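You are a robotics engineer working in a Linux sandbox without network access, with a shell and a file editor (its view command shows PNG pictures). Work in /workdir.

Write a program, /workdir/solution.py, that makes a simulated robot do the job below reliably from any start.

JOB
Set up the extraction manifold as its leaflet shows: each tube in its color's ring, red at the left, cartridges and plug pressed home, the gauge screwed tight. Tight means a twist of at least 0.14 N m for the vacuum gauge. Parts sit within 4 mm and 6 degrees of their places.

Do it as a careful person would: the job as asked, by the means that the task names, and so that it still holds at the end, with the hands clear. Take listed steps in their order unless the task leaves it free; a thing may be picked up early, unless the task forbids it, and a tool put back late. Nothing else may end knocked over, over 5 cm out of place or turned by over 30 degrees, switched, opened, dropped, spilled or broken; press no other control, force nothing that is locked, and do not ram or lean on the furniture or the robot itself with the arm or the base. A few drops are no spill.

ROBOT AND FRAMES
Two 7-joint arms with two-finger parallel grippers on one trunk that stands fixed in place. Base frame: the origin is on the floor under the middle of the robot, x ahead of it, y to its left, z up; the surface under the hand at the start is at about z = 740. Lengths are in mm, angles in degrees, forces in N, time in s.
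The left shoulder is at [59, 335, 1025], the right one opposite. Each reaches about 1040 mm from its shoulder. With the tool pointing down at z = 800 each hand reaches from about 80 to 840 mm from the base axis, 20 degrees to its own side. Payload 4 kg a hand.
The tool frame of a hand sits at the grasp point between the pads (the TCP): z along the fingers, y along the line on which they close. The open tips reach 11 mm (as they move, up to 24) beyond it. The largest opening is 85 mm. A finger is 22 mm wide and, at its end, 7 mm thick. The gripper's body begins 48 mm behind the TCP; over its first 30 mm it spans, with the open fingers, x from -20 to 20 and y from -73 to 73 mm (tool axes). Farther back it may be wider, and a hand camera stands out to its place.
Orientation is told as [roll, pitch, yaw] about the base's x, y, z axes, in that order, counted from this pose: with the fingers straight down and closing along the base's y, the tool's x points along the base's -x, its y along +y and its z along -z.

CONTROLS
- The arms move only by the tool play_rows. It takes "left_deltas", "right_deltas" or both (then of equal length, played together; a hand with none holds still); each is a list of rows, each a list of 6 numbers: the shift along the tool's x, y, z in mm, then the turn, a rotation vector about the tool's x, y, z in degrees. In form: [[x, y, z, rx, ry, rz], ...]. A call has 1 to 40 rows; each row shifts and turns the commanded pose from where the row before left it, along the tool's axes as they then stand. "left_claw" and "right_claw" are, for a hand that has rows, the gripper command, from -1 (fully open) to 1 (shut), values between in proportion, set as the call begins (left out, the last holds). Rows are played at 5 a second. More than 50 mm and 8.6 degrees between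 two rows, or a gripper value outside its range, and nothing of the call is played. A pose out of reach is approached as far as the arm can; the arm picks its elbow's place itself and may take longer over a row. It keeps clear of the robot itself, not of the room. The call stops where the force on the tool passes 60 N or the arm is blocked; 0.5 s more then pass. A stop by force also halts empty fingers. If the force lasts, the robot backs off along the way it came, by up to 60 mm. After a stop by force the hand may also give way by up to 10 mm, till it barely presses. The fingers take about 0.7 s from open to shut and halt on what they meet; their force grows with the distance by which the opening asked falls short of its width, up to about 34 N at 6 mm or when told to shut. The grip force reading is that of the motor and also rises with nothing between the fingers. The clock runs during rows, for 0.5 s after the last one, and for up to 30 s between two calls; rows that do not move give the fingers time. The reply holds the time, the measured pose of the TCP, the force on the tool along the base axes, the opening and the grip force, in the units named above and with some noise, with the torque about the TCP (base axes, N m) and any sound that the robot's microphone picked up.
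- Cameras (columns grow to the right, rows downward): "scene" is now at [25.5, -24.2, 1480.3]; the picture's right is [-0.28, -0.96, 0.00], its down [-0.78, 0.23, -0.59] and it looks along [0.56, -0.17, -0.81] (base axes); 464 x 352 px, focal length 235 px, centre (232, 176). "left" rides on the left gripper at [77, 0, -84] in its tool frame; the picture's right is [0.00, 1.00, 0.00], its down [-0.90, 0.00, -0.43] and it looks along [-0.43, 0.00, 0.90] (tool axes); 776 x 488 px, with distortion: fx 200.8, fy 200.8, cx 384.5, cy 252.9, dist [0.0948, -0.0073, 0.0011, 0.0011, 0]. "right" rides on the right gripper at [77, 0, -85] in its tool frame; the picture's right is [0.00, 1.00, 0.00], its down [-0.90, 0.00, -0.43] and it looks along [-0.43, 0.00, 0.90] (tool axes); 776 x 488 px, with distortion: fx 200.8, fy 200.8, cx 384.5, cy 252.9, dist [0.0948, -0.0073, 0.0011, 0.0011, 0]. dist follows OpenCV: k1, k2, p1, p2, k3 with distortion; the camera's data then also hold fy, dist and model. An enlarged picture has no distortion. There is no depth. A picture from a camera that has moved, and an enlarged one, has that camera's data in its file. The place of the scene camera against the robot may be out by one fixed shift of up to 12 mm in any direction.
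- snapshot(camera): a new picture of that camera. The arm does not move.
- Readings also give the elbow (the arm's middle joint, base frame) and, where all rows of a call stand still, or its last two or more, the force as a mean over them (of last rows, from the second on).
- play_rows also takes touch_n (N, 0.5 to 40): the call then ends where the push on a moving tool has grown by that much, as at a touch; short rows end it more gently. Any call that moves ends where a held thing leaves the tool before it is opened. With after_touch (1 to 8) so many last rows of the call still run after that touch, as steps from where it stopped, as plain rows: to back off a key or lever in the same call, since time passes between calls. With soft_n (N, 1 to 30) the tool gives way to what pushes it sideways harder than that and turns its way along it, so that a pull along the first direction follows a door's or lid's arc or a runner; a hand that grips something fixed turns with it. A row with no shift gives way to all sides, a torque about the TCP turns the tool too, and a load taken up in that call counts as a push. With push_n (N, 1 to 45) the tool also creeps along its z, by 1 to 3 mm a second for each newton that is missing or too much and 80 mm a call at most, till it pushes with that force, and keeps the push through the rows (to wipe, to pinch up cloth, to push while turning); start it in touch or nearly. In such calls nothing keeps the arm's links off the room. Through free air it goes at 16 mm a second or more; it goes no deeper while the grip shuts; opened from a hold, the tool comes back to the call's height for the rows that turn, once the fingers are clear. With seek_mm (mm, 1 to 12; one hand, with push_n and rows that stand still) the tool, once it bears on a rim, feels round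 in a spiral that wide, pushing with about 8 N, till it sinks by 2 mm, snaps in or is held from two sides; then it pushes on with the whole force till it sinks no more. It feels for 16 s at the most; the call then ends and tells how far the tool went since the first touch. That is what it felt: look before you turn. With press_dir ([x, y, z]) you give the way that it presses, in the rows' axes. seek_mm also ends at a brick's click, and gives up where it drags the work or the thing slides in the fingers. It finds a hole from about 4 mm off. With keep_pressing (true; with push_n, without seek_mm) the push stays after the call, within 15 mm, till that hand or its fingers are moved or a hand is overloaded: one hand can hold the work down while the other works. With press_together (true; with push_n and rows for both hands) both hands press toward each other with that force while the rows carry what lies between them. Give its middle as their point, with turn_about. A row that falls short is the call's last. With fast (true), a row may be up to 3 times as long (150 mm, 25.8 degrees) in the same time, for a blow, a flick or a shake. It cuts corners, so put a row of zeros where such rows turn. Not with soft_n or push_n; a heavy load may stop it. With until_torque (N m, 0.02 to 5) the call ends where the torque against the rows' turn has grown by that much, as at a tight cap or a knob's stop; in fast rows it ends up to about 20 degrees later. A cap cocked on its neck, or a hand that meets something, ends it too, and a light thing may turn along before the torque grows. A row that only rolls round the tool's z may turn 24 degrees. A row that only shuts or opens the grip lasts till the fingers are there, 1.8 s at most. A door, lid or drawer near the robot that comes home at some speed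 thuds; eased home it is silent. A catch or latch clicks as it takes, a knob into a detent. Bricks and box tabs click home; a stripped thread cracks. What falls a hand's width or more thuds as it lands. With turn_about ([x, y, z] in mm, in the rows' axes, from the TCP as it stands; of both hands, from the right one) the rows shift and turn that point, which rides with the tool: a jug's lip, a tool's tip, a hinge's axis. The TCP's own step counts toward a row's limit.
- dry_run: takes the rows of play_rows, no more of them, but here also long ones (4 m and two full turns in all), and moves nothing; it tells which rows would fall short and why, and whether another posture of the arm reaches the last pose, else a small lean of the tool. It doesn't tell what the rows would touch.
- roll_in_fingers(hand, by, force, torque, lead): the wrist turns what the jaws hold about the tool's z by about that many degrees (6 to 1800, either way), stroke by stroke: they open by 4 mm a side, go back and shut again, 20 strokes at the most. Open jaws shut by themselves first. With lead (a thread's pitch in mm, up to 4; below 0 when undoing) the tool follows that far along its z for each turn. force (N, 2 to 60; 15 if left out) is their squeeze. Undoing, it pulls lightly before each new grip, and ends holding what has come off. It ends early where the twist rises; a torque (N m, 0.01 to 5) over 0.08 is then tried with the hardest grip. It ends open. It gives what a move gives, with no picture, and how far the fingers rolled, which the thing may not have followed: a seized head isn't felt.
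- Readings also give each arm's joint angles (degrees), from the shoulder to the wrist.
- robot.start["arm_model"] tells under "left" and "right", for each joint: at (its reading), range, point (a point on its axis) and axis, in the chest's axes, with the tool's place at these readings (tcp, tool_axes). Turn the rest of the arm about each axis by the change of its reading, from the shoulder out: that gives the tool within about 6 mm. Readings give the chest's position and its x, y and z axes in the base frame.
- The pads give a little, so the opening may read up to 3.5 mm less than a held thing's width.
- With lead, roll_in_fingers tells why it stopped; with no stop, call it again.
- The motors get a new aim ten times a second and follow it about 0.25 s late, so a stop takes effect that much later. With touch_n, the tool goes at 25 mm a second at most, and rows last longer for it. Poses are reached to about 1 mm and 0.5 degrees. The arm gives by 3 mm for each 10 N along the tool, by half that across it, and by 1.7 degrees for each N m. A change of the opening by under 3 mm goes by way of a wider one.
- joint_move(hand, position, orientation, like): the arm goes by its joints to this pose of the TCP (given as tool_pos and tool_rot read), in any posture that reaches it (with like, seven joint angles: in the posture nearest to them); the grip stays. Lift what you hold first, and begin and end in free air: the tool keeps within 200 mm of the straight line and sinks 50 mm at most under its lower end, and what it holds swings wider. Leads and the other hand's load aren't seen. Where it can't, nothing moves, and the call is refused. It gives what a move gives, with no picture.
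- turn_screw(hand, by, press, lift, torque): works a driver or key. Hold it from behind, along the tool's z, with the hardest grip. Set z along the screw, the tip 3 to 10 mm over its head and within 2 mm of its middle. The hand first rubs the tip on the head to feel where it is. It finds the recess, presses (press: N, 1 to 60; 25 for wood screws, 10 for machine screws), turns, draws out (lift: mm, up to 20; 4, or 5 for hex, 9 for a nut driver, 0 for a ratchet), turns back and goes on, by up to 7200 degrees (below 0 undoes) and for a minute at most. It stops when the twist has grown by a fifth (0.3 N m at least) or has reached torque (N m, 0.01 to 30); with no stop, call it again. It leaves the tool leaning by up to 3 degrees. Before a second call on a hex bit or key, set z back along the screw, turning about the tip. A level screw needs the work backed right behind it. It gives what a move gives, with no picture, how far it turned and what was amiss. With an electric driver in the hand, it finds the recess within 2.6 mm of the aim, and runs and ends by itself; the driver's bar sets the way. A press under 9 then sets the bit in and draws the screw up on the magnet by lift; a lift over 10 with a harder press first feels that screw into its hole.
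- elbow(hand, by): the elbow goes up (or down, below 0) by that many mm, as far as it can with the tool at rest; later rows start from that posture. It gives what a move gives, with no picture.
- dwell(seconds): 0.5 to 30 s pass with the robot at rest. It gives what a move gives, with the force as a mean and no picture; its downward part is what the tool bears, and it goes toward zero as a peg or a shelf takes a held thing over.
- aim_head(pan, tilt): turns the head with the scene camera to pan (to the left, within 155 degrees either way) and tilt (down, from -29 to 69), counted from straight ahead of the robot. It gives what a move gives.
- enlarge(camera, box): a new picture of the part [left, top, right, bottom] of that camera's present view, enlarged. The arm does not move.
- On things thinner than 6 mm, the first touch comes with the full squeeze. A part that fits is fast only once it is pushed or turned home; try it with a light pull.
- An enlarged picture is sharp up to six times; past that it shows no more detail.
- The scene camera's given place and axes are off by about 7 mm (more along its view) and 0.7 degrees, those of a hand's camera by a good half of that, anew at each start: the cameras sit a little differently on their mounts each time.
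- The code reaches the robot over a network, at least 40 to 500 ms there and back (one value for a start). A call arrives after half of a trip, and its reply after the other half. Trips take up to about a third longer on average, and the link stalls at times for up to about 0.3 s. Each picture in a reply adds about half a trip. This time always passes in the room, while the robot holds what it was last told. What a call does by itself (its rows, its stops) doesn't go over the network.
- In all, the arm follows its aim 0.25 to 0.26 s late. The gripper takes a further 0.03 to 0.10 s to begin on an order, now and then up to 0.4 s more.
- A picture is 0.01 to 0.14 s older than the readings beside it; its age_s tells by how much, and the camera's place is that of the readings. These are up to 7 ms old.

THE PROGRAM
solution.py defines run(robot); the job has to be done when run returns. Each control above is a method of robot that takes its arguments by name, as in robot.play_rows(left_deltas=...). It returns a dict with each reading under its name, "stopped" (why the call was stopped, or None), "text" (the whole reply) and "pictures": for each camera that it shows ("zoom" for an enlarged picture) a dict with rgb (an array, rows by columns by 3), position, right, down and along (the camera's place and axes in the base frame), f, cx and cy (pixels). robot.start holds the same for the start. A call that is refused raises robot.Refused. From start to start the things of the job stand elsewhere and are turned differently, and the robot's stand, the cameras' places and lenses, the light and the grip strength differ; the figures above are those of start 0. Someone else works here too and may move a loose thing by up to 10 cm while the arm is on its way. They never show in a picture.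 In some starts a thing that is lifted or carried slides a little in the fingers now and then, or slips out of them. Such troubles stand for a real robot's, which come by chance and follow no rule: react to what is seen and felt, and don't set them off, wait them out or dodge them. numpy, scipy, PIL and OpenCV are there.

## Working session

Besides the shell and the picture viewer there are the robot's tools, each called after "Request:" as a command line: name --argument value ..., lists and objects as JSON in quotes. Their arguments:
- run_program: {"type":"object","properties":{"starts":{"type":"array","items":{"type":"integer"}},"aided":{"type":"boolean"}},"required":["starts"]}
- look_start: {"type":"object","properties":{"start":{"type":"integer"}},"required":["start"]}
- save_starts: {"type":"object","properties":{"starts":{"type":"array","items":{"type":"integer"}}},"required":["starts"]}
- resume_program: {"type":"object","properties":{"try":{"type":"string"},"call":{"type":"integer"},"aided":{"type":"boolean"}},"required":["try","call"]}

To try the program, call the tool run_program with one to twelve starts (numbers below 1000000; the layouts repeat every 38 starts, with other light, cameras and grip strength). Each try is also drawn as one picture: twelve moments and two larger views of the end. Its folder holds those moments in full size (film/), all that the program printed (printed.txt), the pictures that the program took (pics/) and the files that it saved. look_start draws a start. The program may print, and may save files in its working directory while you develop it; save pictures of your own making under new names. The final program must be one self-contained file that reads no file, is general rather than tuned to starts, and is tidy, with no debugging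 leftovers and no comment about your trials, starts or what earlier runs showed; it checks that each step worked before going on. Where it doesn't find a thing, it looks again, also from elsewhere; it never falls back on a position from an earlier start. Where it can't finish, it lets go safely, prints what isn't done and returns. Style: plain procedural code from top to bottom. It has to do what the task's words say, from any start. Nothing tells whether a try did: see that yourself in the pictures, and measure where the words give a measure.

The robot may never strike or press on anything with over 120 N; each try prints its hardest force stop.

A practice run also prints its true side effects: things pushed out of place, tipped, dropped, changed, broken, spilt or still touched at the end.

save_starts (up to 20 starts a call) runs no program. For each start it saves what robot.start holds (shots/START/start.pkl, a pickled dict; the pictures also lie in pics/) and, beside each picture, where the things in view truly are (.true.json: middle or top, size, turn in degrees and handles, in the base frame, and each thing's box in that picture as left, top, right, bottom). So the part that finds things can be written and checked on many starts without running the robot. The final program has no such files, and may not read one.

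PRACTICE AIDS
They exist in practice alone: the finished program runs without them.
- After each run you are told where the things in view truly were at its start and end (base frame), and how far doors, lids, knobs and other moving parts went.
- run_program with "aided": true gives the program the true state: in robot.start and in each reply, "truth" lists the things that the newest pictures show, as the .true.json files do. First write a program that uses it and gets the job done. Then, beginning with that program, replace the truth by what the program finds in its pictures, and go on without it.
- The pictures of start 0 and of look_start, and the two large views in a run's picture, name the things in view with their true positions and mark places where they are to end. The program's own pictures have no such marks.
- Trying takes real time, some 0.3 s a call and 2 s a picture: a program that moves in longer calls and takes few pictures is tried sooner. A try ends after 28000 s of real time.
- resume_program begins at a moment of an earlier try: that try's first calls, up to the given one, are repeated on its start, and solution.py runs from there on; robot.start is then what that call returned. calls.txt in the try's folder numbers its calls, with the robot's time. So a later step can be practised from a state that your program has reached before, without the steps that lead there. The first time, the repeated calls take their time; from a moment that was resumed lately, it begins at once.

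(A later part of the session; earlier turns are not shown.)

```bash
cd /workdir && cat src/10_head.py src/20_models.py
```

```text
"""Sets up the solid phase extraction manifold as its leaflet shows.

Order of work: the rack into the tank (red ring away from the valve block), the four tubes, the lid,
the four cartridges, the vent plug in the rear port, the vacuum gauge in the front port.
Things are found by fitting outline models to the hand cameras' pictures. Grips and paths are
chosen against a model of the arms and the bench. Lengths are in mm, poses are 4 x 4 matrices.
"""
import functools
import itertools
import time  # dev

import cv2
import numpy as np
from scipy.ndimage import map_coordinates
from scipy.spatial.transform import Rotation

TABLE = 740.0
HANDS = ("left", "right")
UP = np.array([0.0, 0.0, 1.0])
FINGERS_DOWN = np.diag([-1.0, 1.0, -1.0, 1.0])

state = {}      # the robot, its newest readings, its arms and cameras, what it holds and what is done
things = {}     # name -> pose


class Setback(Exception):
    """A step did not work out; it may be tried again."""


# ---------------------------------------------------------------- poses

def shift(x=0.0, y=0.0, z=0.0):
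    x, y, z = np.broadcast_arrays(x, y, z)
    pose = np.tile(np.eye(4), x.shape + (1, 1))
    pose[..., :3, 3] = np.stack([x, y, z], -1)
    return pose


def turn(axis, degrees):
    angle = np.radians(np.asarray(degrees, float))
    i, j = {"x": (1, 2), "y": (2, 0), "z": (0, 1)}[axis]
    pose = np.tile(np.eye(4), angle.shape + (1, 1))
    pose[..., i, i] = pose[..., j, j] = np.cos(angle)
    pose[..., j, i] = np.sin(angle)
    pose[..., i, j] = -np.sin(angle)
    return pose


def nudge(step):
    """The pose of a shift (mm) and a rotation vector (degrees)."""
    pose = shift(*step[:3])
    pose[:3, :3] = cv2.Rodrigues(np.radians(np.array(step[3:6], float)))[0]
    return pose


def step_between(a, b):
    change = inverse(a) @ b
    return np.r_[change[:3, 3], Rotation.from_matrix(change[:3, :3]).as_rotvec(degrees=True)]


def carry(pose, points):
    return np.asarray(points, float) @ np.swapaxes(pose[..., :3, :3], -1, -2) + pose[..., None, :3, 3]


def spot(pose, x=0.0, y=0.0, z=0.0):
    return pose[..., :3, :3] @ np.array([x, y, z]) + pose[..., :3, 3]


def norm(v):
    return np.linalg.norm(v, axis=-1)


def unit(v):
    return v / (norm(v)[..., None] + 1e-9)


def dot(a, b):
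    return (a * b).sum(-1)


def yaw_of(pose):
    return np.degrees(np.arctan2(pose[1, 0], pose[0, 0]))


def tilt_of(pose):
    return np.degrees(np.arccos(np.clip(pose[..., 2, 2], -1, 1)))


def along(origin, axis):
    """A pose with this origin and z axis whose y axis is level."""
    heading = np.degrees(np.arctan2(axis[..., 1], axis[..., 0]))
    tilt = np.degrees(np.arccos(np.clip(axis[..., 2], -1, 1)))
    return shift(*np.moveaxis(origin, -1, 0)) @ turn("z", heading) @ turn("y", tilt)


def grid(*axes):
    return np.array(list(itertools.product(*axes)), float).T


def inverse(pose):
    return np.linalg.inv(pose)


def lots(poses, points):
    """Slices through a row of poses, short enough that so many points on each pose take little memory."""
    size = 40000 // points + 1
    return [slice(k, k + size) for k in range(0, len(poses), size)]


# ---------------------------------------------------------------- the things

HUES = {"red": (190, 50, 45), "yellow": (200, 160, 50), "green": (50, 130, 70), "blue": (50, 80, 160),
        "teal": (40, 100, 125), "purple": (110, 70, 150)}
SHADES = [*HUES, "light", "dark", "glass", "busy"]
RING_COLOURS = ("red", "yellow", "green", "blue")
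ROW = (-57.0, -19.0, 19.0, 57.0)        # rings of the rack and ports of the lid, along their length
PLUG_PORT, GAUGE_PORT = (134.0, 26.0), (134.0, -26.0)
WIDE_SOCKETS = [(x, y) for x in (-24.2, 21.8) for y in (-92.4, -48.4, -4.4, 39.6)]
SMALL_SOCKETS = [(-24.2, 89.5), (24.8, 89.5)]


def samples(shade, x, y, z, radius, angle, spun=1, upright=0, out=(1, 0), face=(0, 0), back=(0, 0), limit=0.1):
    """Points of an outline at which a shade falls off towards `out`, one row each.

    A point lies at `radius` and `angle` from (x, y, z); a spun one counts its angle from the viewer's side.
    Directions are (radial, axial). A point shows when `face` looks at the viewer and `back` does not.
    """
    limit = limit if any(face) else -1
    columns = (x, y, z, radius, np.radians(angle), spun, upright, *out, *face, *back, limit, SHADES.index(shade))
    return np.stack(np.broadcast_arrays(*columns), -1).reshape(-1, len(columns)).astype(float)


def circle(shade, radius, z, at=(0, 0), count=16, face=(0, 1), **sides):
    return samples(shade, *at, z, radius, (np.arange(count) + 0.5) * 360 / count, face=face, **sides)


def flanks(shade, radius, low, high, at=(0, 0), count=4, **sides):
    heights = low + (high - low) * (np.arange(count) + 0.5) / count
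    return samples(shade, *at, heights, radius, np.array([[-90], [90]]), upright=1, **sides)


def corner(shade, radius, z, end, at=(0, 0), count=16):
    """The edge of a cylinder's upper (1) or lower (-1) end, where it stands against the background."""
    return np.vstack([circle(shade, radius, z, at, count, out=(1, end), face=face, back=back, limit=0)
                      for face, back in (((0, end), (1, 0)), ((1, 0), (0, end)))])


def band(shade, radius, low, high, count):
    rims = [circle(shade, radius, z, count=20, out=(0, end), face=(1, 0)) for z, end in ((low, -1), (high, 1))]
    return np.vstack([flanks(shade, radius, low, high, count=count), *rims])


def frame(shade, x0, x1, half, z, sides="ends long", step=14, **facing):
    """The edges of a level rectangle."""
    rows = []
    facing = {"face": (0, 1), "spun": 0} | facing
    if "long" in sides:
        xs = np.arange(x0 + 5, x1 - 4, step)
        rows += [samples(shade, xs, sign * half, z, 0, 90 * sign, **facing) for sign in (-1, 1)]
    ys = np.linspace(5 - half, half - 5, int(2 * half / step) + 2)
    rows += [samples(shade, x, ys, z, 0, angle, **facing)
             for x, angle, side in ((x0, 180, "first"), (x1, 0, "last")) if side in sides or "ends" in sides]
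    return np.vstack(rows)


def block(x0, x1, half, low, high, y=0.0):
    """A solid: its middle (x, y), its bottom and top, its half lengths and the radius that rounds it."""
    return [(x0 + x1) / 2, y, low, high, (x1 - x0) / 2, half, 0]


def drum(radius, low, high, at=(0, 0)):
    return [*at, low, high, 0, 0, radius]


def tank_kind(*rim):
    return {
        "outline": np.vstack([
            *rim, frame("dark", 112, 154, 40, 35.4, "long last", 9, back=(1, 0)),
            frame("teal", -103.5, 157.7, 42.7, 4.7, face=(1, 0), out=(1, -1), limit=0),
            *[circle("yellow", 9.5, 48.5, port, back=(1, 0)) for port in (PLUG_PORT, GAUGE_PORT)],
            *[circle("yellow", 3.6, 46.8, port, out=(-1, 0)) for port in (PLUG_PORT, GAUGE_PORT)]]),
        "marks": [("yellow", 6, (*port, 48)) for port in (PLUG_PORT, GAUGE_PORT)], "clear": 0.8,
        "solids": np.array([
            block(-104, 158, 43, 0, 12), block(100, 154, 40, 0, 40), block(154, 176, 5, 21, 33),
            block(-100, 100, 2.5, 0, 97, 34.5), block(-100, 100, 2.5, 0, 97, -34.5), block(-100, -95, 37, 0, 97),
            block(95, 100, 37, 0, 97), drum(9, 40, 49, PLUG_PORT), drum(9, 40, 49, GAUGE_PORT)])}


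def tube_kind(colour, x):
    return {
        "outline": np.vstack([band(colour, 7.9, 52.6, 69.6, 6), flanks("dark", 8, 8, 48, count=3),
                              corner("dark", 8, 75.5, 1, count=8)]),
        "in hand": [flanks("glass", 7.5, 0, 36, count=5), corner("glass", 7.5, 2.5, -1, count=32)],
        "marks": [(colour, 6, 61, 6, 6)], "clear": 0.62, "solids": np.array([drum(8, 0, 75)]), "length": 75,
        "holds": [(45, 75, 8)], "faces": (0, 75, 5),
        "base": "rack", "seats": [(x, 0, 4)], "mouth": 41, "slack": 3, "rise": 115}


def barrel(shade, radius, tip):
    return np.vstack([flanks(shade, radius, 13, 70, count=12), flanks(shade, tip, 1, 8),
                      corner(shade, tip - 0.6, 1.9 - tip, -1, count=6)])


def slab(length, half, low, high):
    """A light plate's edges, where they stand against the background, from whichever side it is seen."""
    return np.vstack([frame("light", -length, length, half, z, step=8, face=face, back=back, out=(1, end), limit=0)
                      for z, end in ((low, -1), (high, 1)) for face, back in (((0, end), (1, 0)), ((1, 0), (0, end)))])


def ladder():
    """The light strips that a rack on its side turns upwards: the edges of its base, its ring plate and its posts."""
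    between_rings = (-76, -41, -35, -3, 3, 35, 41, 76)
    plates = [samples("light", xs, y, z, 0, 90, spun=0, out=(0, end), face=(1, 0))
              for xs, y, edges in ((np.arange(-85, 86, 10), 28.5, (0, 4.3)), (between_rings, 22, (39.2, 45.4)))
              for z, end in zip(edges, (-1, 1))]
    posts = [samples("light", side * x, 12, np.arange(14, 80, 7), 0, 90 - 90 * side * out, spun=0, upright=1)
             for side in (-1, 1) for x, out in ((80.3, -1), (86, 1))]
    return np.vstack(plates + posts)


def stem_end(shade, z):
    return samples(shade, 0, 0, z, 3.2, np.arange(-75, 76, 25), out=(1, -1), face=(0, -1), limit=-0.8)


# outline, marks: what a thing looks like, and the patches by which it is first noticed
# in hand:        more of its outline, for when it is held up against any background
# clear:          the share of the outline that a clear picture bears out
# length, holds:  round parts only; their origin is the lower end, and they may be held at (bottom, top, radius)
# faces:          or by two end faces: (bottom, top, how far the fingertips reach past the axis)
# base, seats:    the thing it goes into, and where
# mouth, slack:   how far above its seat it enters, and how far above it a stop still counts as home
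# rise:           from what height above its seat it is clear of its neighbours
KINDS = {
    "leaflet": {"solids": np.array([block(-120, 310, 480, -300, 2, -270)])},
    "tank": tank_kind(frame("dark", -99, 99, 36, 96.2), frame("dark", -95.1, 95.1, 32.1, 96.2, out=(-1, 0))),
    "covered tank": tank_kind(),
    "holder": {
        "outline": np.vstack([*[circle("light", 14.1, 30.7, at, 12) for at in WIDE_SOCKETS],
                              *[circle("light", 10, 18.6, at, 12) for at in SMALL_SOCKETS],
                              frame("dark", -45, 45, 113.2, 1.6)]),
        "marks": [("dark", 5, (*at, 30)) for at in WIDE_SOCKETS] + [("dark", 5, (*at, 18)) for at in SMALL_SOCKETS],
        "clear": 0.67,
        "solids": np.array([block(-44, 44, 112, 0, 5), *[drum(14, 5, 32, at) for at in WIDE_SOCKETS],
                            *[drum(10, 5, 20, at) for at in SMALL_SOCKETS]])},
    "rack": {
        "outline": np.vstack([circle(colour, radius, 45.9, (x, 0), out=(out, 0))
                              for colour, x in zip(RING_COLOURS, ROW) for radius, out in ((15.3, 1), (11, -1))]),
        "marks": [(colour, 11, (x, 0, 46)) for colour, x in zip(RING_COLOURS, ROW)], "clear": 0.9,
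        "solids": np.array([block(-92, 92, 29, 0, 4), block(-81, 81, 22, 0, 46),
                            block(-86, -80, 12, 0, 80), block(80, 86, 12, 0, 80)]),
        "base": "tank", "seats": [(0, 0, 14)], "mouth": 83, "slack": 5, "rise": 115},
    "lid": {
        "outline": np.vstack([
            *[part for x in ROW for part in (corner("teal", 7, 52.2, 1, (x, 0)), corner("teal", 6.5, 42.7, -1, (x, 0)),
                                             flanks("teal", 6.5, 43, 52, (x, 0), 1))],
            frame("light", -99.8, 99.8, 36.8, 26.8, back=(1, 0)),
            frame("light", -99.8, 99.8, 36.8, 20.5, face=(1, 0), out=(1, -1), limit=0)]),
        "marks": [("teal", 5, (x, 0, 49)) for x in ROW[:2]], "clear": 0.83,
        "solids": np.array([block(-95, 95, 32, 0, 20), block(-100, 100, 37, 20, 27.5), block(-82, 82, 13, 27.5, 42),
                            *[drum(10, 42, 55, (x, 0)) for x in ROW]]),
        "base": "tank", "seats": [(0, 0, 77)], "mouth": 20, "slack": 6, "rise": 55},
    **{f"{colour} tube": tube_kind(colour, x) for colour, x in zip(RING_COLOURS, ROW)},
    "cartridge": {
        "outline": np.vstack([
            band("purple", 7.5, 49.4, 54.4, 3), flanks("light", 7.2, 14, 70, count=8), corner("light", 11, 74.7, 1),
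            circle("light", 11, 74.7, limit=0.5), circle("light", 6.4, 74.7, count=12, out=(-1, 0), limit=0.5),
            flanks("light", 1.9, 1, 9, count=3), corner("light", 1.2, 0, -1, count=6)]),
        "in hand": [barrel("busy", 8.5, 2.7), barrel("glass", 7.4, 1.9), corner("busy", 11.6, 74, 1),
                    circle("busy", 11.7, 74.7, limit=0.3)],
        "marks": [("purple", 4, 52, 6.5, 8)], "clear": 0.55,
        "solids": np.array([drum(2, 0, 10), drum(7.8, 10, 72.5), drum(11, 72.5, 75)]), "length": 75,
        "holds": [(14, 72.5, 7.8), (72.5, 75, 11)], "faces": (0, 75, 5),
        "base": "lid", "seats": [(x, 0, 43.5) for x in ROW], "mouth": 10.5, "slack": 1.5, "rise": 110},
    "plug": {
        "outline": np.vstack([flanks("red", 7.4, 11, 26), corner("red", 7.5, 27.9, 1), corner("red", 7, 8.9, -1),
                              flanks("red", 3.8, 2, 7, count=3, face=(0, -1), limit=-0.6)]),
        "in hand": [stem_end("red", 1)],
        "marks": [("red", 6, 18, 0, 6)], "clear": 0.72,
        "solids": np.array([drum(4, 0, 9), drum(8, 9, 29)]), "length": 29, "holds": [(9, 28, 8)], "faces": (0, 29, 5),
        "base": "tank", "seats": [(*PLUG_PORT, 41.5)], "mouth": 7.5, "slack": 1.5, "rise": 60},
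    "gauge": {
        "outline": np.vstack([
            circle("light", 18.3, 35.3, count=24, limit=0.2), flanks("dark", 20.2, 20, 34),
            corner("dark", 20.3, 35.3, 1, count=24), corner("dark", 19.6, 17.8, -1, count=24),
            flanks("yellow", 3.7, 1, 8, count=3, face=(0, -1), limit=-0.4),
            flanks("yellow", 7, 10, 16, count=3, face=(0, -1), limit=-0.3)]),
        "in hand": [stem_end("yellow", 0)],
        "marks": [("light", 11, 36, 0, 14), ("dark", 12, 27, 0, 8), ("yellow", 5, 9, 0, 7)], "clear": 0.72,
        "solids": np.array([drum(4, 0, 9), drum(8, 9, 18), drum(20, 18, 36)]), "length": 36,
        "holds": [(18, 36, 20)], "faces": (18, 36, -10),
        "base": "tank", "seats": [(*GAUGE_PORT, 46.5)], "mouth": 4, "slack": 1.8, "rise": 60},
}
# rolls, rim: by how much a fallen thing may have rolled about its length, and its long upper edge (y, z) then
# rests:      the rolls at which it can be let go: one from which it sinks upright, and one at which it stays lying
KINDS |= {"fallen rack": KINDS["rack"] | {"outline": ladder(), "clear": 0.75, "seats": np.zeros((0, 3)),
                                          "rolls": [99], "rim": (28.5, 2), "rests": (0, 99)},
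          "fallen lid": KINDS["lid"] | {"outline": slab(99.8, 36.8, 20.5, 26.8), "seats": np.zeros((0, 3)),
                                        "rolls": range(18, 184, 15), "rim": (36.8, 23.6), "rests": (24, 138)}}
KINDS |= {f"held {name}": kind | {"outline": np.vstack([kind["outline"], *kind.get("in hand", [])])}
          for name, kind in KINDS.items() if "base" in kind}
SPINS = turn("z", np.arange(0, 360, 15))
LARGE = ("tank", "holder", "rack", "lid")
SNAPPING = ("cartridge", "plug")
ROUND = (*[colour + " tube" for colour in RING_COLOURS], *[f"cartridge {k}" for k in (1, 2, 3, 4)], "plug", "gauge")


def kind_of(name):
    if name == "tank" and is_placed("lid"):
        return "covered tank"
    return "fallen " * (name in state["fallen"]) + name.rstrip(" 1234")


def is_placed(name):
    return name in state["placed"]


def is_done(name):
    return name in state["fixed" if kind_of(name) in SNAPPING else "placed"]


def under_lid(name):
    return name in state["fixed"] and (name == "rack" or "tube" in name)


def middle(kind, pose):
    """The middle of the well-seen end of a round part, or the origin of a large thing."""
    return spot(pose, z=KINDS[kind].get("length", 0) * 0.68)


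def lowest_point(kind, poses):
    if "length" not in KINDS[kind]:
        return carry(poses, np.vstack(hulls(kind)))[..., 2].min(-1)
    solids, rise = KINDS[kind]["solids"], poses[..., 2, 2, None]
    ends = np.minimum(solids[:, 2] * rise, solids[:, 3] * rise) - solids[:, 6] * np.sqrt(1 - np.minimum(rise ** 2, 1))
    return poses[..., 2, 3] + ends.min(-1)


@functools.cache
def hulls(kind):
    """For each solid of a thing, points whose hull it is."""
    ring = np.c_[np.cos(np.arange(8) * np.pi / 4), np.sin(np.arange(8) * np.pi / 4)]
    return [np.array([(*((x, y) + np.sign(way.round(3)) * (half_x, half_y) + way * radius), z)
                      for way in ring for z in (low, high)])
            for x, y, low, high, half_x, half_y, radius in KINDS[kind]["solids"]]


def spine(kind):
    """Balls (x, y, z, radius) along the axis of a round part."""
    return np.array([(0, 0, z, radius) for *_, low, high, _, _, radius in KINDS[kind]["solids"]
                     for z in np.arange(low + 1, high, 4)])


def gap_to(solids, points):
    """How far points are from the nearest of some solids."""
    flat = np.maximum(np.abs(points[..., None, :2] - solids[:, :2]) - solids[:, 4:6], 0)
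    side = np.hypot(flat[..., 0], flat[..., 1]) - solids[:, 6]
    rise = np.maximum(solids[:, 2] - points[..., None, 2], points[..., None, 2] - solids[:, 3])
    return (np.hypot(np.maximum(side, 0), np.maximum(rise, 0)) + np.minimum(np.maximum(side, rise), 0)).min(-1)


def clearance(poses, balls, without=(), most=25.0):
    """For each pose, the least gap between balls (x, y, z, radius) that ride on it and the known things."""
    shape, count = poses.shape[:-2], balls.shape[-2]
    poses, balls = poses.reshape(-1, 4, 4), np.broadcast_to(balls, (*shape, count, 4)).reshape(-1, count, 4)
    gaps = np.full((len(poses), count), most)
    for lot in lots(poses, count):
        points, radii = carry(poses[lot], balls[lot, :, :3]), balls[lot, :, 3]
        for name in (name for name in things if name not in without and name != state["held"]):
            corners, solids = np.vstack(hulls(kind_of(name))), KINDS[kind_of(name)]["solids"]
            local = carry(inverse(things[name]), points)
            near = np.maximum(corners.min(0) - local, local - corners.max(0)).max(-1) < radii + most
            gaps[lot][near] = np.minimum(gaps[lot][near], gap_to(solids, local[near]) - radii[near])
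    return gaps.min(-1).reshape(shape)


def spun(kind, poses):
    """The poses, each followed by those that the thing's symmetry makes the same."""
    turns = SPINS if "length" in KINDS[kind] else SPINS[::12] if kind == "lid" else SPINS[:1]
    return (np.reshape(poses, (-1, 1, 4, 4)) @ turns).reshape(-1, 4, 4)


def free_seats(name):
    """The seats that other things have left for this one, with all its spins."""
    kind = kind_of(name)
    seats = things[KINDS[kind]["base"]] @ shift(*np.transpose(KINDS[kind]["seats"]))
    taken = [spot(things[other]) for other in state["placed"] if other != name and kind_of(other) == kind]
    return spun(kind, [seat for seat in seats if all(norm(spot(seat) - at) > 15 for at in taken)])


def seat_under(name, pose):
    """The seat in which a thing sits if it has this pose, or None."""
    kind, base = kind_of(name), KINDS[kind_of(name)].get("base")
    aside, above, lean = (12, 16, 16) if kind == "cartridge" else (5.5, 3.2, 9)
    if base in things and (base == "tank" or is_placed(base)):
        for seat in free_seats(name):
            x, y, z = middle(kind, pose) - middle(kind, seat)
            straight = tilt_of(pose) < lean if name in ROUND else norm(step_between(seat, pose)[3:]) < 4
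            if np.hypot(x, y) < aside and -max(above, 8) < z < above and straight:
                return seat
    return None
```

```bash
cd /workdir && cat src/30_vision.py
```

```text
# ---------------------------------------------------------------- seeing

FLAT = np.array([50, 50, 0.05, 0.02, 0.02, 20])     # the freedom of a thing that stays at its height and tilt
LOOSE = np.array([50, 50, 50, 30, 30, 30])
EDGE = 256.0        # the step of a clear edge in a shade map


def shade_maps(rgb):
    """One map for each shade, white-balanced on the greys, scaled so that a clear edge is a step of about EDGE."""
    image = cv2.GaussianBlur(rgb.astype(np.float32), (0, 0), 0.8) + 10
    for spread in (0.3, 0.12):
        tints = (image / image.mean(2, keepdims=True))[::4, ::4]
        greys = tints[np.ptp(tints, axis=2) < spread]
        if len(greys) > 100:
            image /= np.median(greys, axis=0)
    light = image.mean(2)
    chroma = (image - light[..., None]) / (light[..., None] + 25)
    maps = []
    for rgb in HUES.values():
        hue = unit(np.array(rgb) - np.mean(rgb))
        maps.append(np.maximum(chroma @ hue - 1.5 * np.abs(chroma @ np.cross(hue, unit(np.ones(3)))), 0) / 0.15)
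    glass = cv2.GaussianBlur(chroma[..., 1] - chroma[..., 0], (0, 0), 1.0) / 0.04
    light = np.log(light) / 0.2
    busy = cv2.GaussianBlur(np.tanh(20 * np.hypot(*np.gradient(light))), (0, 0), 0.8)
    return np.array([np.rint(EDGE * shade).astype(np.int16) for shade in (*maps, light, -light, glass, busy)])


def new_view(hand, picture):
    camera = shift(*picture["position"])
    camera[:3, :3] = Rotation.from_matrix(np.array([picture[k] for k in ("right", "down", "along")]).T).as_matrix()
    return {"hand": hand, "camera": camera, "f": picture["f"], "centre": np.array([picture["cx"], picture["cy"]]) - 0.5,
            "maps": shade_maps(picture["rgb"]), "hidden": np.zeros(picture["rgb"].shape[:2], np.uint8)}


def camera_of(view):
    return view["camera"] @ state["mount"][view["hand"]]


def project(view, points):
    """Pixels of points, their depth, and whether they are in the picture."""
    local = (points - spot(camera_of(view))) @ camera_of(view)[:3, :3]
    depth = np.maximum(local[..., 2], 1)
    pixels = local[..., :2] / depth[..., None] * view["f"] + view["centre"]
    inside = (depth > 30) & (pixels > 3).all(-1) & (pixels < np.array(view["maps"].shape[:0:-1]) - 4).all(-1)
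    return pixels, depth, inside


def covered(view, bodies):
    """The view without what lies behind these convex bodies, each given by its points."""
    hidden = view["hidden"].copy()
    for points in bodies:
        cv2.fillConvexPoly(hidden, cv2.convexHull(project(view, points)[0].clip(-5000, 5000).astype(np.int32)), 1)
    return view | {"hidden": cv2.dilate(hidden, np.ones((7, 7), np.uint8))}


def trace(outline, pose, view):
    """An outline as a view would show it: points, pixels, pixel normals, pixels per mm, and two masks."""
    x, y, _, radius, angle, spun, upright = outline.T[:7]
    eye = spot(inverse(pose) @ camera_of(view))[..., None, :]
    angle = angle + spun * np.arctan2(eye[..., 1] - y, eye[..., 0] - x)
    radial = np.stack([np.cos(angle), np.sin(angle), 0 * angle], -1)
    local = outline[:, :3] + radius[:, None] * radial
    out, face, back = (outline[:, k, None] * radial + outline[:, k + 1, None] * UP for k in (7, 9, 11))
    sight = unit(eye - local)
    across = np.cross(np.where(upright[:, None] > 0, UP, np.cross(UP, radial)), sight)
    facing = (dot(face, sight) > outline[:, 13]) & (dot(back, sight) <= 0) & (norm(across) > 0.3)
    across = across * np.sign(dot(across, out))[..., None] @ np.swapaxes(pose[..., :3, :3], -1, -2)
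    points = carry(pose, local)
    pixels, depth, inside = project(view, points)
    column, row = np.moveaxis((pixels * inside[..., None]).astype(int), -1, 0)
    shown = facing & inside & (view["hidden"][row, column] == 0)
    return points, pixels, unit(across @ camera_of(view)[:3, :2]), view["f"] / depth, facing, shown


def rough_match(outline, poses, view, reach=2.5):
    """For each pose, the share of the outline that lies within `reach` of a fitting edge, and the share in view."""
    shape, poses = poses.shape[:-2], poses.reshape(-1, 4, 4)
    shares, (height, width) = np.zeros((2, len(poses))), view["hidden"].shape
    for lot in lots(poses, len(outline)):
        _, pixels, normals, scale, facing, shown = trace(outline, poses[lot], view)
        ends = np.rint(pixels + np.multiply.outer([-reach, reach], normals * scale[..., None])).astype(int)
        rows, columns = ends[..., 1].clip(0, height - 1), ends[..., 0].clip(0, width - 1)
        inner, outer = view["maps"][outline[:, 14].astype(int), rows, columns] / EDGE
        shares[:, lot] = np.sum([np.clip(inner - outer, -0.5, 1) * shown, shown], -1) / np.maximum(facing.sum(-1), 1)
    return shares.reshape(2, *shape)


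def find_edges(outline, pose, view, reach):
    """The edges of the picture that lie within `reach` mm of an outline."""
    points, pixels, normals, scale, facing, shown = trace(outline, pose, view)
    pixels, normals, shade = pixels[shown], normals[shown], outline[shown, 14]
    span = np.maximum(reach * scale[shown], 2.5)
    offsets = span[:, None] * np.linspace(-1, 1, 21)

    def level(gap):
        at = pixels[:, None] + (offsets + gap)[..., None] * normals[:, None]
        return map_coordinates(view["maps"], [shade[:, None] + 0 * offsets, at[..., 1], at[..., 0]],
                               float, order=1, mode="nearest") / EDGE

    gap = np.clip(0.5 * scale[shown], 1.2, 2.5)[:, None]
    fall = level(-gap) - level(gap)
    crests = fall[:, 1:-1] * (fall[:, 1:-1] >= np.maximum(fall[:, :-2], fall[:, 2:]))
    best = (np.sqrt(np.maximum(crests, 0)) * np.exp(-0.7 * np.linspace(-0.9, 0.9, 19) ** 2)).argmax(1) + 1
    before, peak, after = (fall[np.arange(len(best)), best + k] for k in (-1, 0, 1))
    fine = np.clip(0.5 * (before - after) / np.minimum(before - 2 * peak + after, -1e-6), -1, 1)
    offset = (best + fine - 10) / 10 * span
    weight = np.clip(peak / 0.6, 0, 1) * (peak >= np.maximum(before, after))
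    return {"local": carry(inverse(pose), points[shown]), "pixels": pixels + offset[:, None] * normals,
            "normals": normals, "weight": weight, "share": shown.sum() / max(facing.sum(), 1),
            "hits": weight * np.exp(-(offset / np.maximum(scale[shown], 1.0) / 1.2) ** 2)}


def match(kind, pose, views):
    """How well the views bear out this pose (about 1 for a clear sight), and in how many views' worth the thing is."""
    edges = [find_edges(KINDS[kind]["outline"], pose, view, 2.0) for view in views]
    hits = sum(e["share"] * e["hits"].mean() for e in edges if e["share"])
    seen = sum(e["share"] for e in edges)
    return hits / max(seen, 0.3) / KINDS[kind]["clear"], seen


def edge_equations(edges, pose, pivot, view, reach):
    """Weighted pixel errors of the edges, and how they change as the thing moves about `pivot` or the camera moves."""
    camera = camera_of(view)
    points = carry(pose, edges["local"])
    pixels, depth, _ = project(view, points)
    error = dot(edges["pixels"] - pixels, edges["normals"])
    slant = -dot(edges["normals"], pixels - view["centre"]) / view["f"]
    pull = np.c_[edges["normals"], slant] * (view["f"] / depth)[:, None] @ camera[:3, :3].T
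    noise = np.maximum(0.25 * view["f"] / depth, 0.5)
    weight = edges["weight"] / noise / np.sqrt(1 + (error / (0.8 * reach * noise)) ** 2) ** 1.5
    by_thing, by_camera = (np.c_[pull @ axes[:3, :3], np.radians(np.cross(points - spot(axes), pull)) @ axes[:3, :3]]
                           for axes in (pivot, camera))
    return error * weight, by_thing * weight[:, None], -by_camera * weight[:, None]


def fit(kind, pose, views, freedom, reaches=(4, 2.5, 1.5, 1), pivot=None):
    """Moves a pose onto the views' edges. `freedom` is the doubt in mm and degrees along and about a pivot's axes."""
    pivot = shift(*middle(kind, pose)) if pivot is None else pivot
    rest, step = inverse(pivot) @ pose, np.zeros(6)
    stiffness = np.diag(1 / np.square(freedom))
    for reach in reaches:
        found = [(find_edges(KINDS[kind]["outline"], pose, view, reach), view) for view in views]
        for _ in range(3):
            parts = [edge_equations(e, pose, pivot @ shift(*step[:3]), view, reach) for e, view in found]
            errors, slopes = (np.concatenate([part[k] for part in parts]) for k in (0, 1))
            step += np.linalg.solve(slopes.T @ slopes + stiffness, slopes.T @ errors - stiffness @ step)
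            pose = pivot @ nudge(step) @ rest
    return pose


def end_for_end(kind, pose, views):
    """A round part's pose, turned about its mark if it stands sunk into the table, or lies and fits better so."""
    sunk = tilt_of(pose) < 45 and lowest_point(kind, pose) < TABLE - 5
    if not sunk and not 45 < tilt_of(pose) < 135:
        return pose
    mark = shift(z=KINDS[kind]["marks"][0][2])
    turned = fit(kind, pose @ mark @ turn("y", 180) @ inverse(mark), views, np.array([2, 2, 2, 5, 5, 5]))
    return turned if sunk or match(kind, turned, views)[0] > match(kind, pose, views)[0] + 0.03 else pose


def spot_rays(view, shade, size, most):
    """The rays to the strongest patches of a shade and size on the bench, each scaled to fall by 1."""
    sigma = size * view["f"] / (spot(view["camera"])[2] - TABLE - 20)
    image = np.float32(view["maps"][SHADES.index(shade)]) / EDGE
    image = cv2.resize(image, None, fx=0.5, fy=0.5, interpolation=cv2.INTER_AREA)
    image = cv2.GaussianBlur(image, (0, 0), sigma / 2) - cv2.GaussianBlur(image, (0, 0), sigma * 1.2)
    rows, columns = np.nonzero((image >= cv2.dilate(image, np.ones((7, 7)))) & (image > 0.05))
    pixels = np.c_[columns, rows][np.argsort(-image[rows, columns])] * 2 + 0.5
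    rays = np.c_[(pixels - view["centre"]) / view["f"], np.ones(len(pixels))] @ camera_of(view)[:3, :3].T
    rays = rays[rays[:, 2] < -0.2]
    rays = rays / -rays[:, 2:]
    eye = spot(camera_of(view))
    return rays[on_bench(eye + rays * (eye[2] - TABLE - 40))][:most]


def on_bench(points):
    ahead = carry(inverse(things["leaflet"]), points)
    before_leaflet = (ahead[..., 2] > 2) | (ahead[..., 1] > 210)
    return (points[..., 0] > 220) & (np.abs(points[..., 1] + 80) < 620) & before_leaflet


def distinct(poses, scores, most, apart):
    """Numbers of the best poses, no two of which put the origin and the tips of their axes within `apart`."""
    tips = carry(poses, np.vstack([np.zeros(3), 50 * np.eye(3)]))
    picked, scores = [], scores.copy()
    while len(picked) < most and len(scores) and scores.max() > 0:
        picked.append(scores.argmax())
        scores[norm(tips - tips[picked[-1]]).max(1) < apart] = 0
    return picked


def search_flat(kind, view, freedom):
    """The best pose in one view for a thing that stands on the table, and how well it matches."""
    outline, eye = KINDS[kind]["outline"], spot(camera_of(view))
    poses = []
    for shade, size, anchor in KINDS[kind]["marks"]:
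        points = eye + spot_rays(view, shade, size, 7) * (eye[2] - TABLE - anchor[2])
        poses.append(shift(*points.T)[:, None] @ turn("z", np.arange(0, 360, 3)) @ shift(*-np.array(anchor)))
    poses = np.concatenate(poses).reshape(-1, 4, 4)
    poses = poses[np.argsort(-rough_match(outline[::5], poses, view, 3.5)[0])[:300]]
    fits = [fit(kind, pose, [view], freedom, (6, 4, 2.5, 1.5))
            for pose in poses[distinct(poses, rough_match(outline, poses, view, 3.0)[0], 4, 8)]]
    scores = [np.prod(match(kind, pose, [view])) for pose in fits]
    return (fits[np.argmax(scores)], max(scores)) if fits else (None, 0)


def search_large(kind, views, freedom=FLAT):
    """The pose on the table that most views agree on, and those views, each with the pose that it shows."""
    found = [(*search_flat(kind, view, freedom), view) for view in views]
    found = [item for item in found if item[1] > 0.3]
    if not found:
        return None, []
    support = [own + sum(score for other, score, _ in found if norm(spot(other) - spot(pose)) < 25)
               for pose, own, _ in found]
    best, agreeing = found[np.argmax(support)][0], []
    for pose, _, view in found:
        pose = pose @ turn("z", 180 * (kind == "lid" and pose[:3, 0] @ best[:3, 0] < 0))
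        if norm(spot(pose) - spot(best)) < 25 and pose[:3, 0] @ best[:3, 0] > 0.99:
            agreeing.append((view, pose))
    return shift(*spot(best)[:2], TABLE) @ turn("z", yaw_of(best)), agreeing


def resting_guesses(kind, view):
    """The likeliest poses on the table for each patch that may belong to a round part: (score, pose, ray)."""
    tilt, heading = np.concatenate([grid([tilt], np.arange(0, 360, step)) for tilt, step in (
        (0, 360), (14, 60), (32, 24), (52, 15), (70, 12), (88, 8), (105, 15), (180, 360))], 1)
    attitudes = turn("z", heading) @ turn("y", tilt)
    axes, eye, about = attitudes[:, :3, 2], spot(camera_of(view)), [(0, 0, 0), *spot(SPINS[::3], 1)]
    guesses = []
    for shade, size, height, radius, most in KINDS[kind]["marks"]:
        for ray in spot_rays(view, shade, size, most):
            marks = axes * height + radius * unit(axes * (axes @ ray)[:, None] - ray)
            falls = eye[2] - TABLE + lowest_point(kind, attitudes) - marks[:, 2]
            poses = shift(*(eye + falls[:, None] * ray - marks).T) @ attitudes
            scores = rough_match(KINDS[kind]["outline"][::2], poses, view, size / 2.5 + 1)[0]
            poses = shift(*np.transpose(about) * size / 3)[:, None] @ poses[np.argsort(-scores)[:16]]
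            poses = poses.reshape(-1, 4, 4)
            scores = rough_match(KINDS[kind]["outline"][::2], poses, view, 2.5)[0]
            guesses += [(scores[k], poses[k], ray) for k in distinct(poses, scores, 3, 30)]
    return sorted(guesses, key=lambda guess: -guess[0])[:40]


def room_at_middle(kind, poses):
    return clearance(poses, np.r_[middle(kind, np.eye(4)), 0][None])


def search_round(kind, views):
    """Poses of a round part in any attitude that the views agree on, the best first."""
    guesses = [guess for view in views for guess in resting_guesses(kind, view)]
    if not guesses:
        return []
    lifts = np.arange(0, 110 if state["attempt"] > 1 else 50, 3.5)
    poses = np.array([shift(*np.outer(-ray, lifts)) @ pose for _, pose, ray in guesses])
    hits, seen = np.sum([rough_match(KINDS[kind]["outline"], poses, view, 3.0) for view in views], axis=0)
    poses, scores = poses.reshape(-1, 4, 4), (hits / (seen + 0.7) - lifts / 1000).ravel()
    scores[room_at_middle(kind, poses) < -1] = 0
    fits = []
    for pose in poses[distinct(poses, scores, 24, 14)]:
        near = [view for view in views if project(view, middle(kind, pose))[2]]
        pose = end_for_end(kind, fit(kind, pose, near, LOOSE, (4, 2.5, 1.5)), near) if near else pose
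        score, seen = match(kind, pose, near)
        if lowest_point(kind, pose) > TABLE - 3 and seen > 1.2 and on_bench(middle(kind, pose)):
            fits.append((score * seen / (seen + 0.3) - 0.1 * (tilt_of(pose) > 120) + 0.1 * in_socket(pose), pose))
    log("search", kind, [(round(float(score), 2), middle(kind, pose).round().tolist()) for score, pose in sorted(fits, key=lambda item: -item[0])[:6]])  # dev
    fits = [(score - 0.3 * sum(norm(spot(pose) - spot(other)) < 10 for other in state["missed"]), pose)
            for score, pose in fits if score > 0.55]
    return [pose for _, pose in sorted(fits, key=lambda item: -item[0])]


def long_edges(view, heights):
    """The long straight edges in a view, taken to lie at each of these heights: poses with x along them."""
    grey = np.clip(20 / EDGE * view["maps"][SHADES.index("light")] - 320, 0, 255).astype(np.uint8)
    lines = cv2.createLineSegmentDetector().detect(grey)[0]
    pixels = np.reshape([] if lines is None else lines, (-1, 2))
    rays = np.c_[(pixels - view["centre"]) / view["f"], np.ones(len(pixels))] @ camera_of(view)[:3, :3].T
    eye = spot(camera_of(view))
    rays = (rays / np.minimum(rays[:, 2:], -0.1)).reshape(-1, 2, 3)
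    ends = eye + np.multiply.outer(heights - eye[2], rays)
    middles, ways = ends.mean(2), ends[:, :, 1] - ends[:, :, 0]
    poses = shift(*np.moveaxis(middles, -1, 0)) @ turn("z", np.degrees(np.arctan2(ways[..., 1], ways[..., 0])))
    return poses[:, (norm(ways[0]) > 90) & (norm(ways[0]) < 230) & on_bench(middles[0])]


def search_fallen(kind, views):
    """The pose of a rack or lid that has rolled over about its length, with its y axis upwards; or None."""
    outline, poses = KINDS[kind]["outline"], []
    lying = turn("x", KINDS[kind]["rolls"]) @ shift(0, *-np.array(KINDS[kind]["rim"]))
    flip, slide, aside = grid((0, 180), range(-48, 49, 6), (-2, 2))
    for view in views:
        rims = long_edges(view, TABLE - 1.5 - lowest_point(kind, lying))
        guesses = (rims[:, :, None] @ turn("z", flip) @ shift(slide, aside) @ lying[:, None, None]).reshape(-1, 4, 4)
        poses.append(guesses[distinct(guesses, rough_match(outline[::3], guesses, view)[0], 24, 8)])
    poses = np.concatenate(poses)
    hits, seen = np.sum([rough_match(outline, poses, view, 3.0) for view in views], axis=0)
    fits = [(0.6, None)]
    for pose in poses[distinct(poses, hits / (seen + 0.7), 16, 12)]:
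        pose = fit(kind, pose, views, LOOSE, (6, 4, 2.5, 1.5))
        score, seen = match(kind, pose, views)
        if abs(lowest_point(kind, pose) - TABLE + 1.5) < 6:
            fits.append((score * seen / (seen + 0.7), pose))
    log("search", kind, [(round(float(s), 2), spot(p).round().tolist(), round(tilt_of(p))) for s, p in sorted(fits[1:], key=lambda x: -x[0])[:4]])  # dev
    return max(fits, key=lambda item: item[0])[1]


def in_socket(pose):
    foot = carry(inverse(things.get("holder", np.eye(4))), [spot(pose)])[0]
    return tilt_of(pose) < 10 and norm(foot - np.c_[WIDE_SOCKETS, np.full(8, 5)]).min() < 5


def search_leaflet(views):
    """The leaflet leans back behind the work: first its foot, then its sides."""
    x, yaw = grid(np.arange(650, 950, 2.5), np.arange(-10, 10.1, 0.7))
    poses = shift(x, -150, TABLE + 4.5) @ turn("z", yaw) @ turn("y", -60)
    scores = sum(rough_match(frame("light", 0, 0, 260, 0, "first", 12), poses, view)[0] for view in views)
    if scores.max() > 1:
        poses = poses[scores.argmax()] @ shift(y=np.arange(-250, 300, 2))
        scores = sum(rough_match(frame("light", 0, 200, 210, 0, "long", 10), poses, view)[0] for view in views)
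        things["leaflet"] = poses[scores.argmax() if scores.max() > 0.7 else -1]


def calibrate(views):
    """Finds the large things in every view, fits them and the cameras' mounts together, and says if it could."""
    poses, sightings = {}, []
    for kind in LARGE:
        best, agreeing = search_large(kind, views, FLAT + [0, 0, 8, 0.5, 0.5, 0])
        for view, pose in agreeing:
            poses[kind] = best
            sightings.append((kind, view, find_edges(KINDS[kind]["outline"], pose, view, 1.5)))
    names = [*HANDS, *poses]
    stiffness = np.diag(1 / np.r_[np.tile([6, 6, 6, 0.6, 0.6, 0.6], 2), np.tile(FLAT, len(poses))] ** 2)
    for reach in (30, 10, 3, 1.5, 1.5, 1, 1):
        if reach < 3:
            sightings = [(kind, view, find_edges(KINDS[kind]["outline"], poses[kind], view, reach))
                         for kind, view, _ in sightings]
        normal, gain = stiffness.copy(), np.zeros(len(stiffness))
        gain[:12] = -stiffness[:12, :12] @ np.concatenate([step_between(np.eye(4), state["mount"][h]) for h in HANDS])
        for kind, view, edges in sightings:
            errors, by_thing, by_camera = edge_equations(edges, poses[kind], poses[kind], view, reach)
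            slopes = np.zeros((len(errors), len(names), 6))
            slopes[:, names.index(kind)], slopes[:, names.index(view["hand"])] = by_thing, by_camera
            slopes = slopes.reshape(len(errors), len(gain))
            normal += slopes.T @ slopes
            gain += slopes.T @ errors
        for name, step in zip(names, np.linalg.solve(normal, gain).reshape(-1, 6)):
            if name in HANDS:
                state["mount"][name] = state["mount"][name] @ nudge(step)
            else:
                poses[name] = poses[name] @ shift(*step[:2]) @ turn("z", step[5])
    things.update(poses)
    return len(poses) > 1


def relocate(name, pose):
    """Notes a thing's new pose; what has been put into it goes along."""
    things[name] = pose
    if is_placed(name):
        note_seated(name, pose)
    for other, seat in state["placed"].items():
        if KINDS[kind_of(other)]["base"] == name:
            relocate(other, pose @ seat)


def settled(kind, pose):
    """A round part's pose with its y axis level; one that stands on a flat end stands straight."""
    axis = pose[:3, 2]
    if kind != "cartridge" and abs(axis[2]) > np.cos(np.radians(6)):
        axis = UP * np.sign(axis[2])
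    return along(middle(kind, pose), axis) @ shift(*-middle(kind, np.eye(4)))


def note_seated(name, pose):
    """Notes that a thing sits in its seat at this pose; the lid shuts the rack and the tubes in."""
    things[name] = pose
    state["placed"][name] = inverse(things[KINDS[kind_of(name)]["base"]]) @ pose
    if name == "lid":
        state["fixed"].update(("rack", *ROUND[:4]))


def unplace(name):
    """Notes that a thing, and so all that was put into it, is no longer in its seat."""
    if is_placed(name):
        del state["placed"][name]
        state["fixed"].discard(name)
        for other in [other for other in state["placed"] if KINDS[kind_of(other)]["base"] == name]:
            unplace(other)


def without_riders(name, pose, views):
    """The views without what the things in their seats would hide of a large thing at this pose."""
    riders = [other for other in state["placed"] if other not in (name, "rack") and not under_lid(other)]
    change = pose @ inverse(things.get(name, pose))
    bodies = [carry(change @ things[other], hull) for other in riders for hull in hulls(kind_of(other))]
    return [covered(view, bodies) for view in views] if name in LARGE else views


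def find_again(name, views):
    """The pose of a thing near where it was, or of a large one anywhere on the table; None if no view shows it."""
    def fitted(guess, freedom):
        bare = without_riders(name, guess, views)
        pose = fit(kind_of(name), guess, bare, freedom)
        pose = end_for_end(kind_of(name), pose, views) if name in ROUND else pose
        return pose, *match(kind_of(name), pose, bare)

    freedoms = [LOOSE] if name in ROUND else [FLAT] if name in ("tank", "holder") else [FLAT, LOOSE]
    fits = [fitted(things[name], freedom) for freedom in freedoms if name in things]
    if name in LARGE and all(score < 0.8 for _, score, _ in fits):
        elsewhere = search_large(kind_of(name), views)[0]
        fits += [] if elsewhere is None else [fitted(elsewhere, FLAT)]
    log("refresh", name, np.round([item[1:] for item in fits], 2).tolist())  # dev
    least = (0.45, 0.5) if name in LARGE or is_placed(name) else (0.65, 1.2)
    clear = [(score - 0.08 * (tilt_of(pose) > 0.2), pose) for pose, score, seen in fits
             if score > least[0] and seen > least[1]]
    if clear:
        return max(clear, key=lambda item: item[0])[1]
    unrefuted = any(seen < 0.4 or score > 0.65 for _, score, seen in fits[:1])
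    return things[name] if state["held"] and name in things and unrefuted else None


def refresh(views):
    """Brings what can move, and whether it is in its seat, up to date. Returns the things that no view shows."""
    wanted = [name for name in LARGE + ROUND if name != state["held"]]
    for name in (name for name in wanted if name not in state["fixed"]):
        if name in state["fallen"]:
            state["fallen"].remove(name)
            things.pop(name, None)
        pose = find_again(name, views)
        if pose is None and name in ("rack", "lid"):
            pose = search_fallen("fallen " + name, views)
            state["fallen"].update([name] * (pose is not None))
        if pose is not None: log("   ", spot(pose), "tilt %.1f" % tilt_of(pose), spot(pose) - spot(things.get(name, pose)), is_placed(name), seat_under(name, pose) is not None)  # dev
        if pose is None or seat_under(name, pose) is None:
            unplace(name)
        if pose is None:
            things.pop(name, None)
        elif name in LARGE or not is_placed(name):
            relocate(name, pose if name in LARGE else settled(kind_of(name), pose))
            note_if_seated(name)
    for kind, names in itertools.groupby([name for name in wanted if name in ROUND and name not in things], kind_of):
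        names = list(names)
        for pose in search_round(kind, views):
            room = room_at_middle(kind, pose)
            if names and room > (1 if kind == "plug" else 3) and clearance(pose, spine(kind), LARGE) > -6:
                things[names[0]] = settled(kind, pose)
                note_if_seated(names.pop(0))
    return [name for name in wanted if name not in things]


def note_if_seated(name):
    seat = seat_under(name, things[name])
    if seat is not None and not is_placed(name):
        note_seated(name, things[name] if name in LARGE else seat)


def track(name, views):
    """Fits a thing anew to close views and returns how far it has moved. One that is gone must be searched for."""
    kind, views = kind_of(name), without_riders(name, things[name], views)
    pose = fit(kind, things[name], views, np.array([4, 4, 0.1, 0.05, 0.05, 4]))
    score, seen = max(match(kind, pose, [view]) for view in views)
    moved = norm(middle(kind, pose) - middle(kind, things[name]))
    log("track", name, np.round([match(kind, pose, [view]) for view in views], 2).tolist(), middle(kind, pose) - middle(kind, things[name]), views[-1]["number"])  # dev
    for view in views: note_fit(view, name, pose)  # dev
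    if score > 0.62:
        relocate(name, pose)
        return moved
    if name in state["doubted"] and (seen < 0.3 or score > 0.4):
        return 0
    state["doubted"].add(name)
    raise lost(f"the {name} is not where it was")


def lost(reason):
    state["stale"] = True
    return Setback(reason)


def track_held(views, tool):
    """Measures how the held thing sits in the fingers and returns how far its ends have slid; None if not seen."""
    kind = "held " + kind_of(state["held"])
    outline, before, pads = KINDS[kind]["outline"], tool @ state["grip"], tool @ shift(z=15)
    x, z, pitch = grid(np.arange(-14, 15, 2), np.arange(-18, 22, 3), np.arange(-36, 37, 3))
    poses = pads @ shift(x, 0, z) @ turn("y", pitch) @ inverse(pads) @ before
    scores = sum(rough_match(outline[::2], poses, view, 1.5)[0] for view in views) - (abs(x) + abs(z)) / 400
    guesses = [np.argmax(scores - 9 * (abs(pitch - near) > 5)) for near in range(-36, 37, 9)]
    fits = [fit(kind, pose, views, np.array([2, 0.5, 2, 1, 3, 1]), (2.5, 1.5, 1, 1), pads)
            for pose in (before, *poses[guesses])]
    ends = np.vstack(hulls(kind))
    slides = np.array([norm(carry(pose, ends) - carry(before, ends)).max() for pose in fits])
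    evidence = np.array([sum(weight * (find_edges(outline, pose, view, 2.0)["hits"] - 0.2).sum()
                             for view, weight in zip(views, (0.5, 1))) for pose in fits])
    oddness = np.array([norm(step_between(before, pose)) for pose in fits])
    best = np.argmax(evidence - np.minimum(oddness / 1.5, 6) - slides / 15)
    log("held", kind, np.round([match(kind, fits[best], [view]) for view in views], 2).tolist(), evidence.round().astype(int), best, step_between(pads, fits[best] @ inverse(before) @ pads), views[-1]["number"])  # dev
    for view in views: note_fit(view, state["held"], fits[best])  # dev
    if max(match(kind, fits[best], [view])[0] for view in views) < 0.4:
        return None
    state["grip"] = inverse(tool) @ fits[best]
    return slides[best]
```

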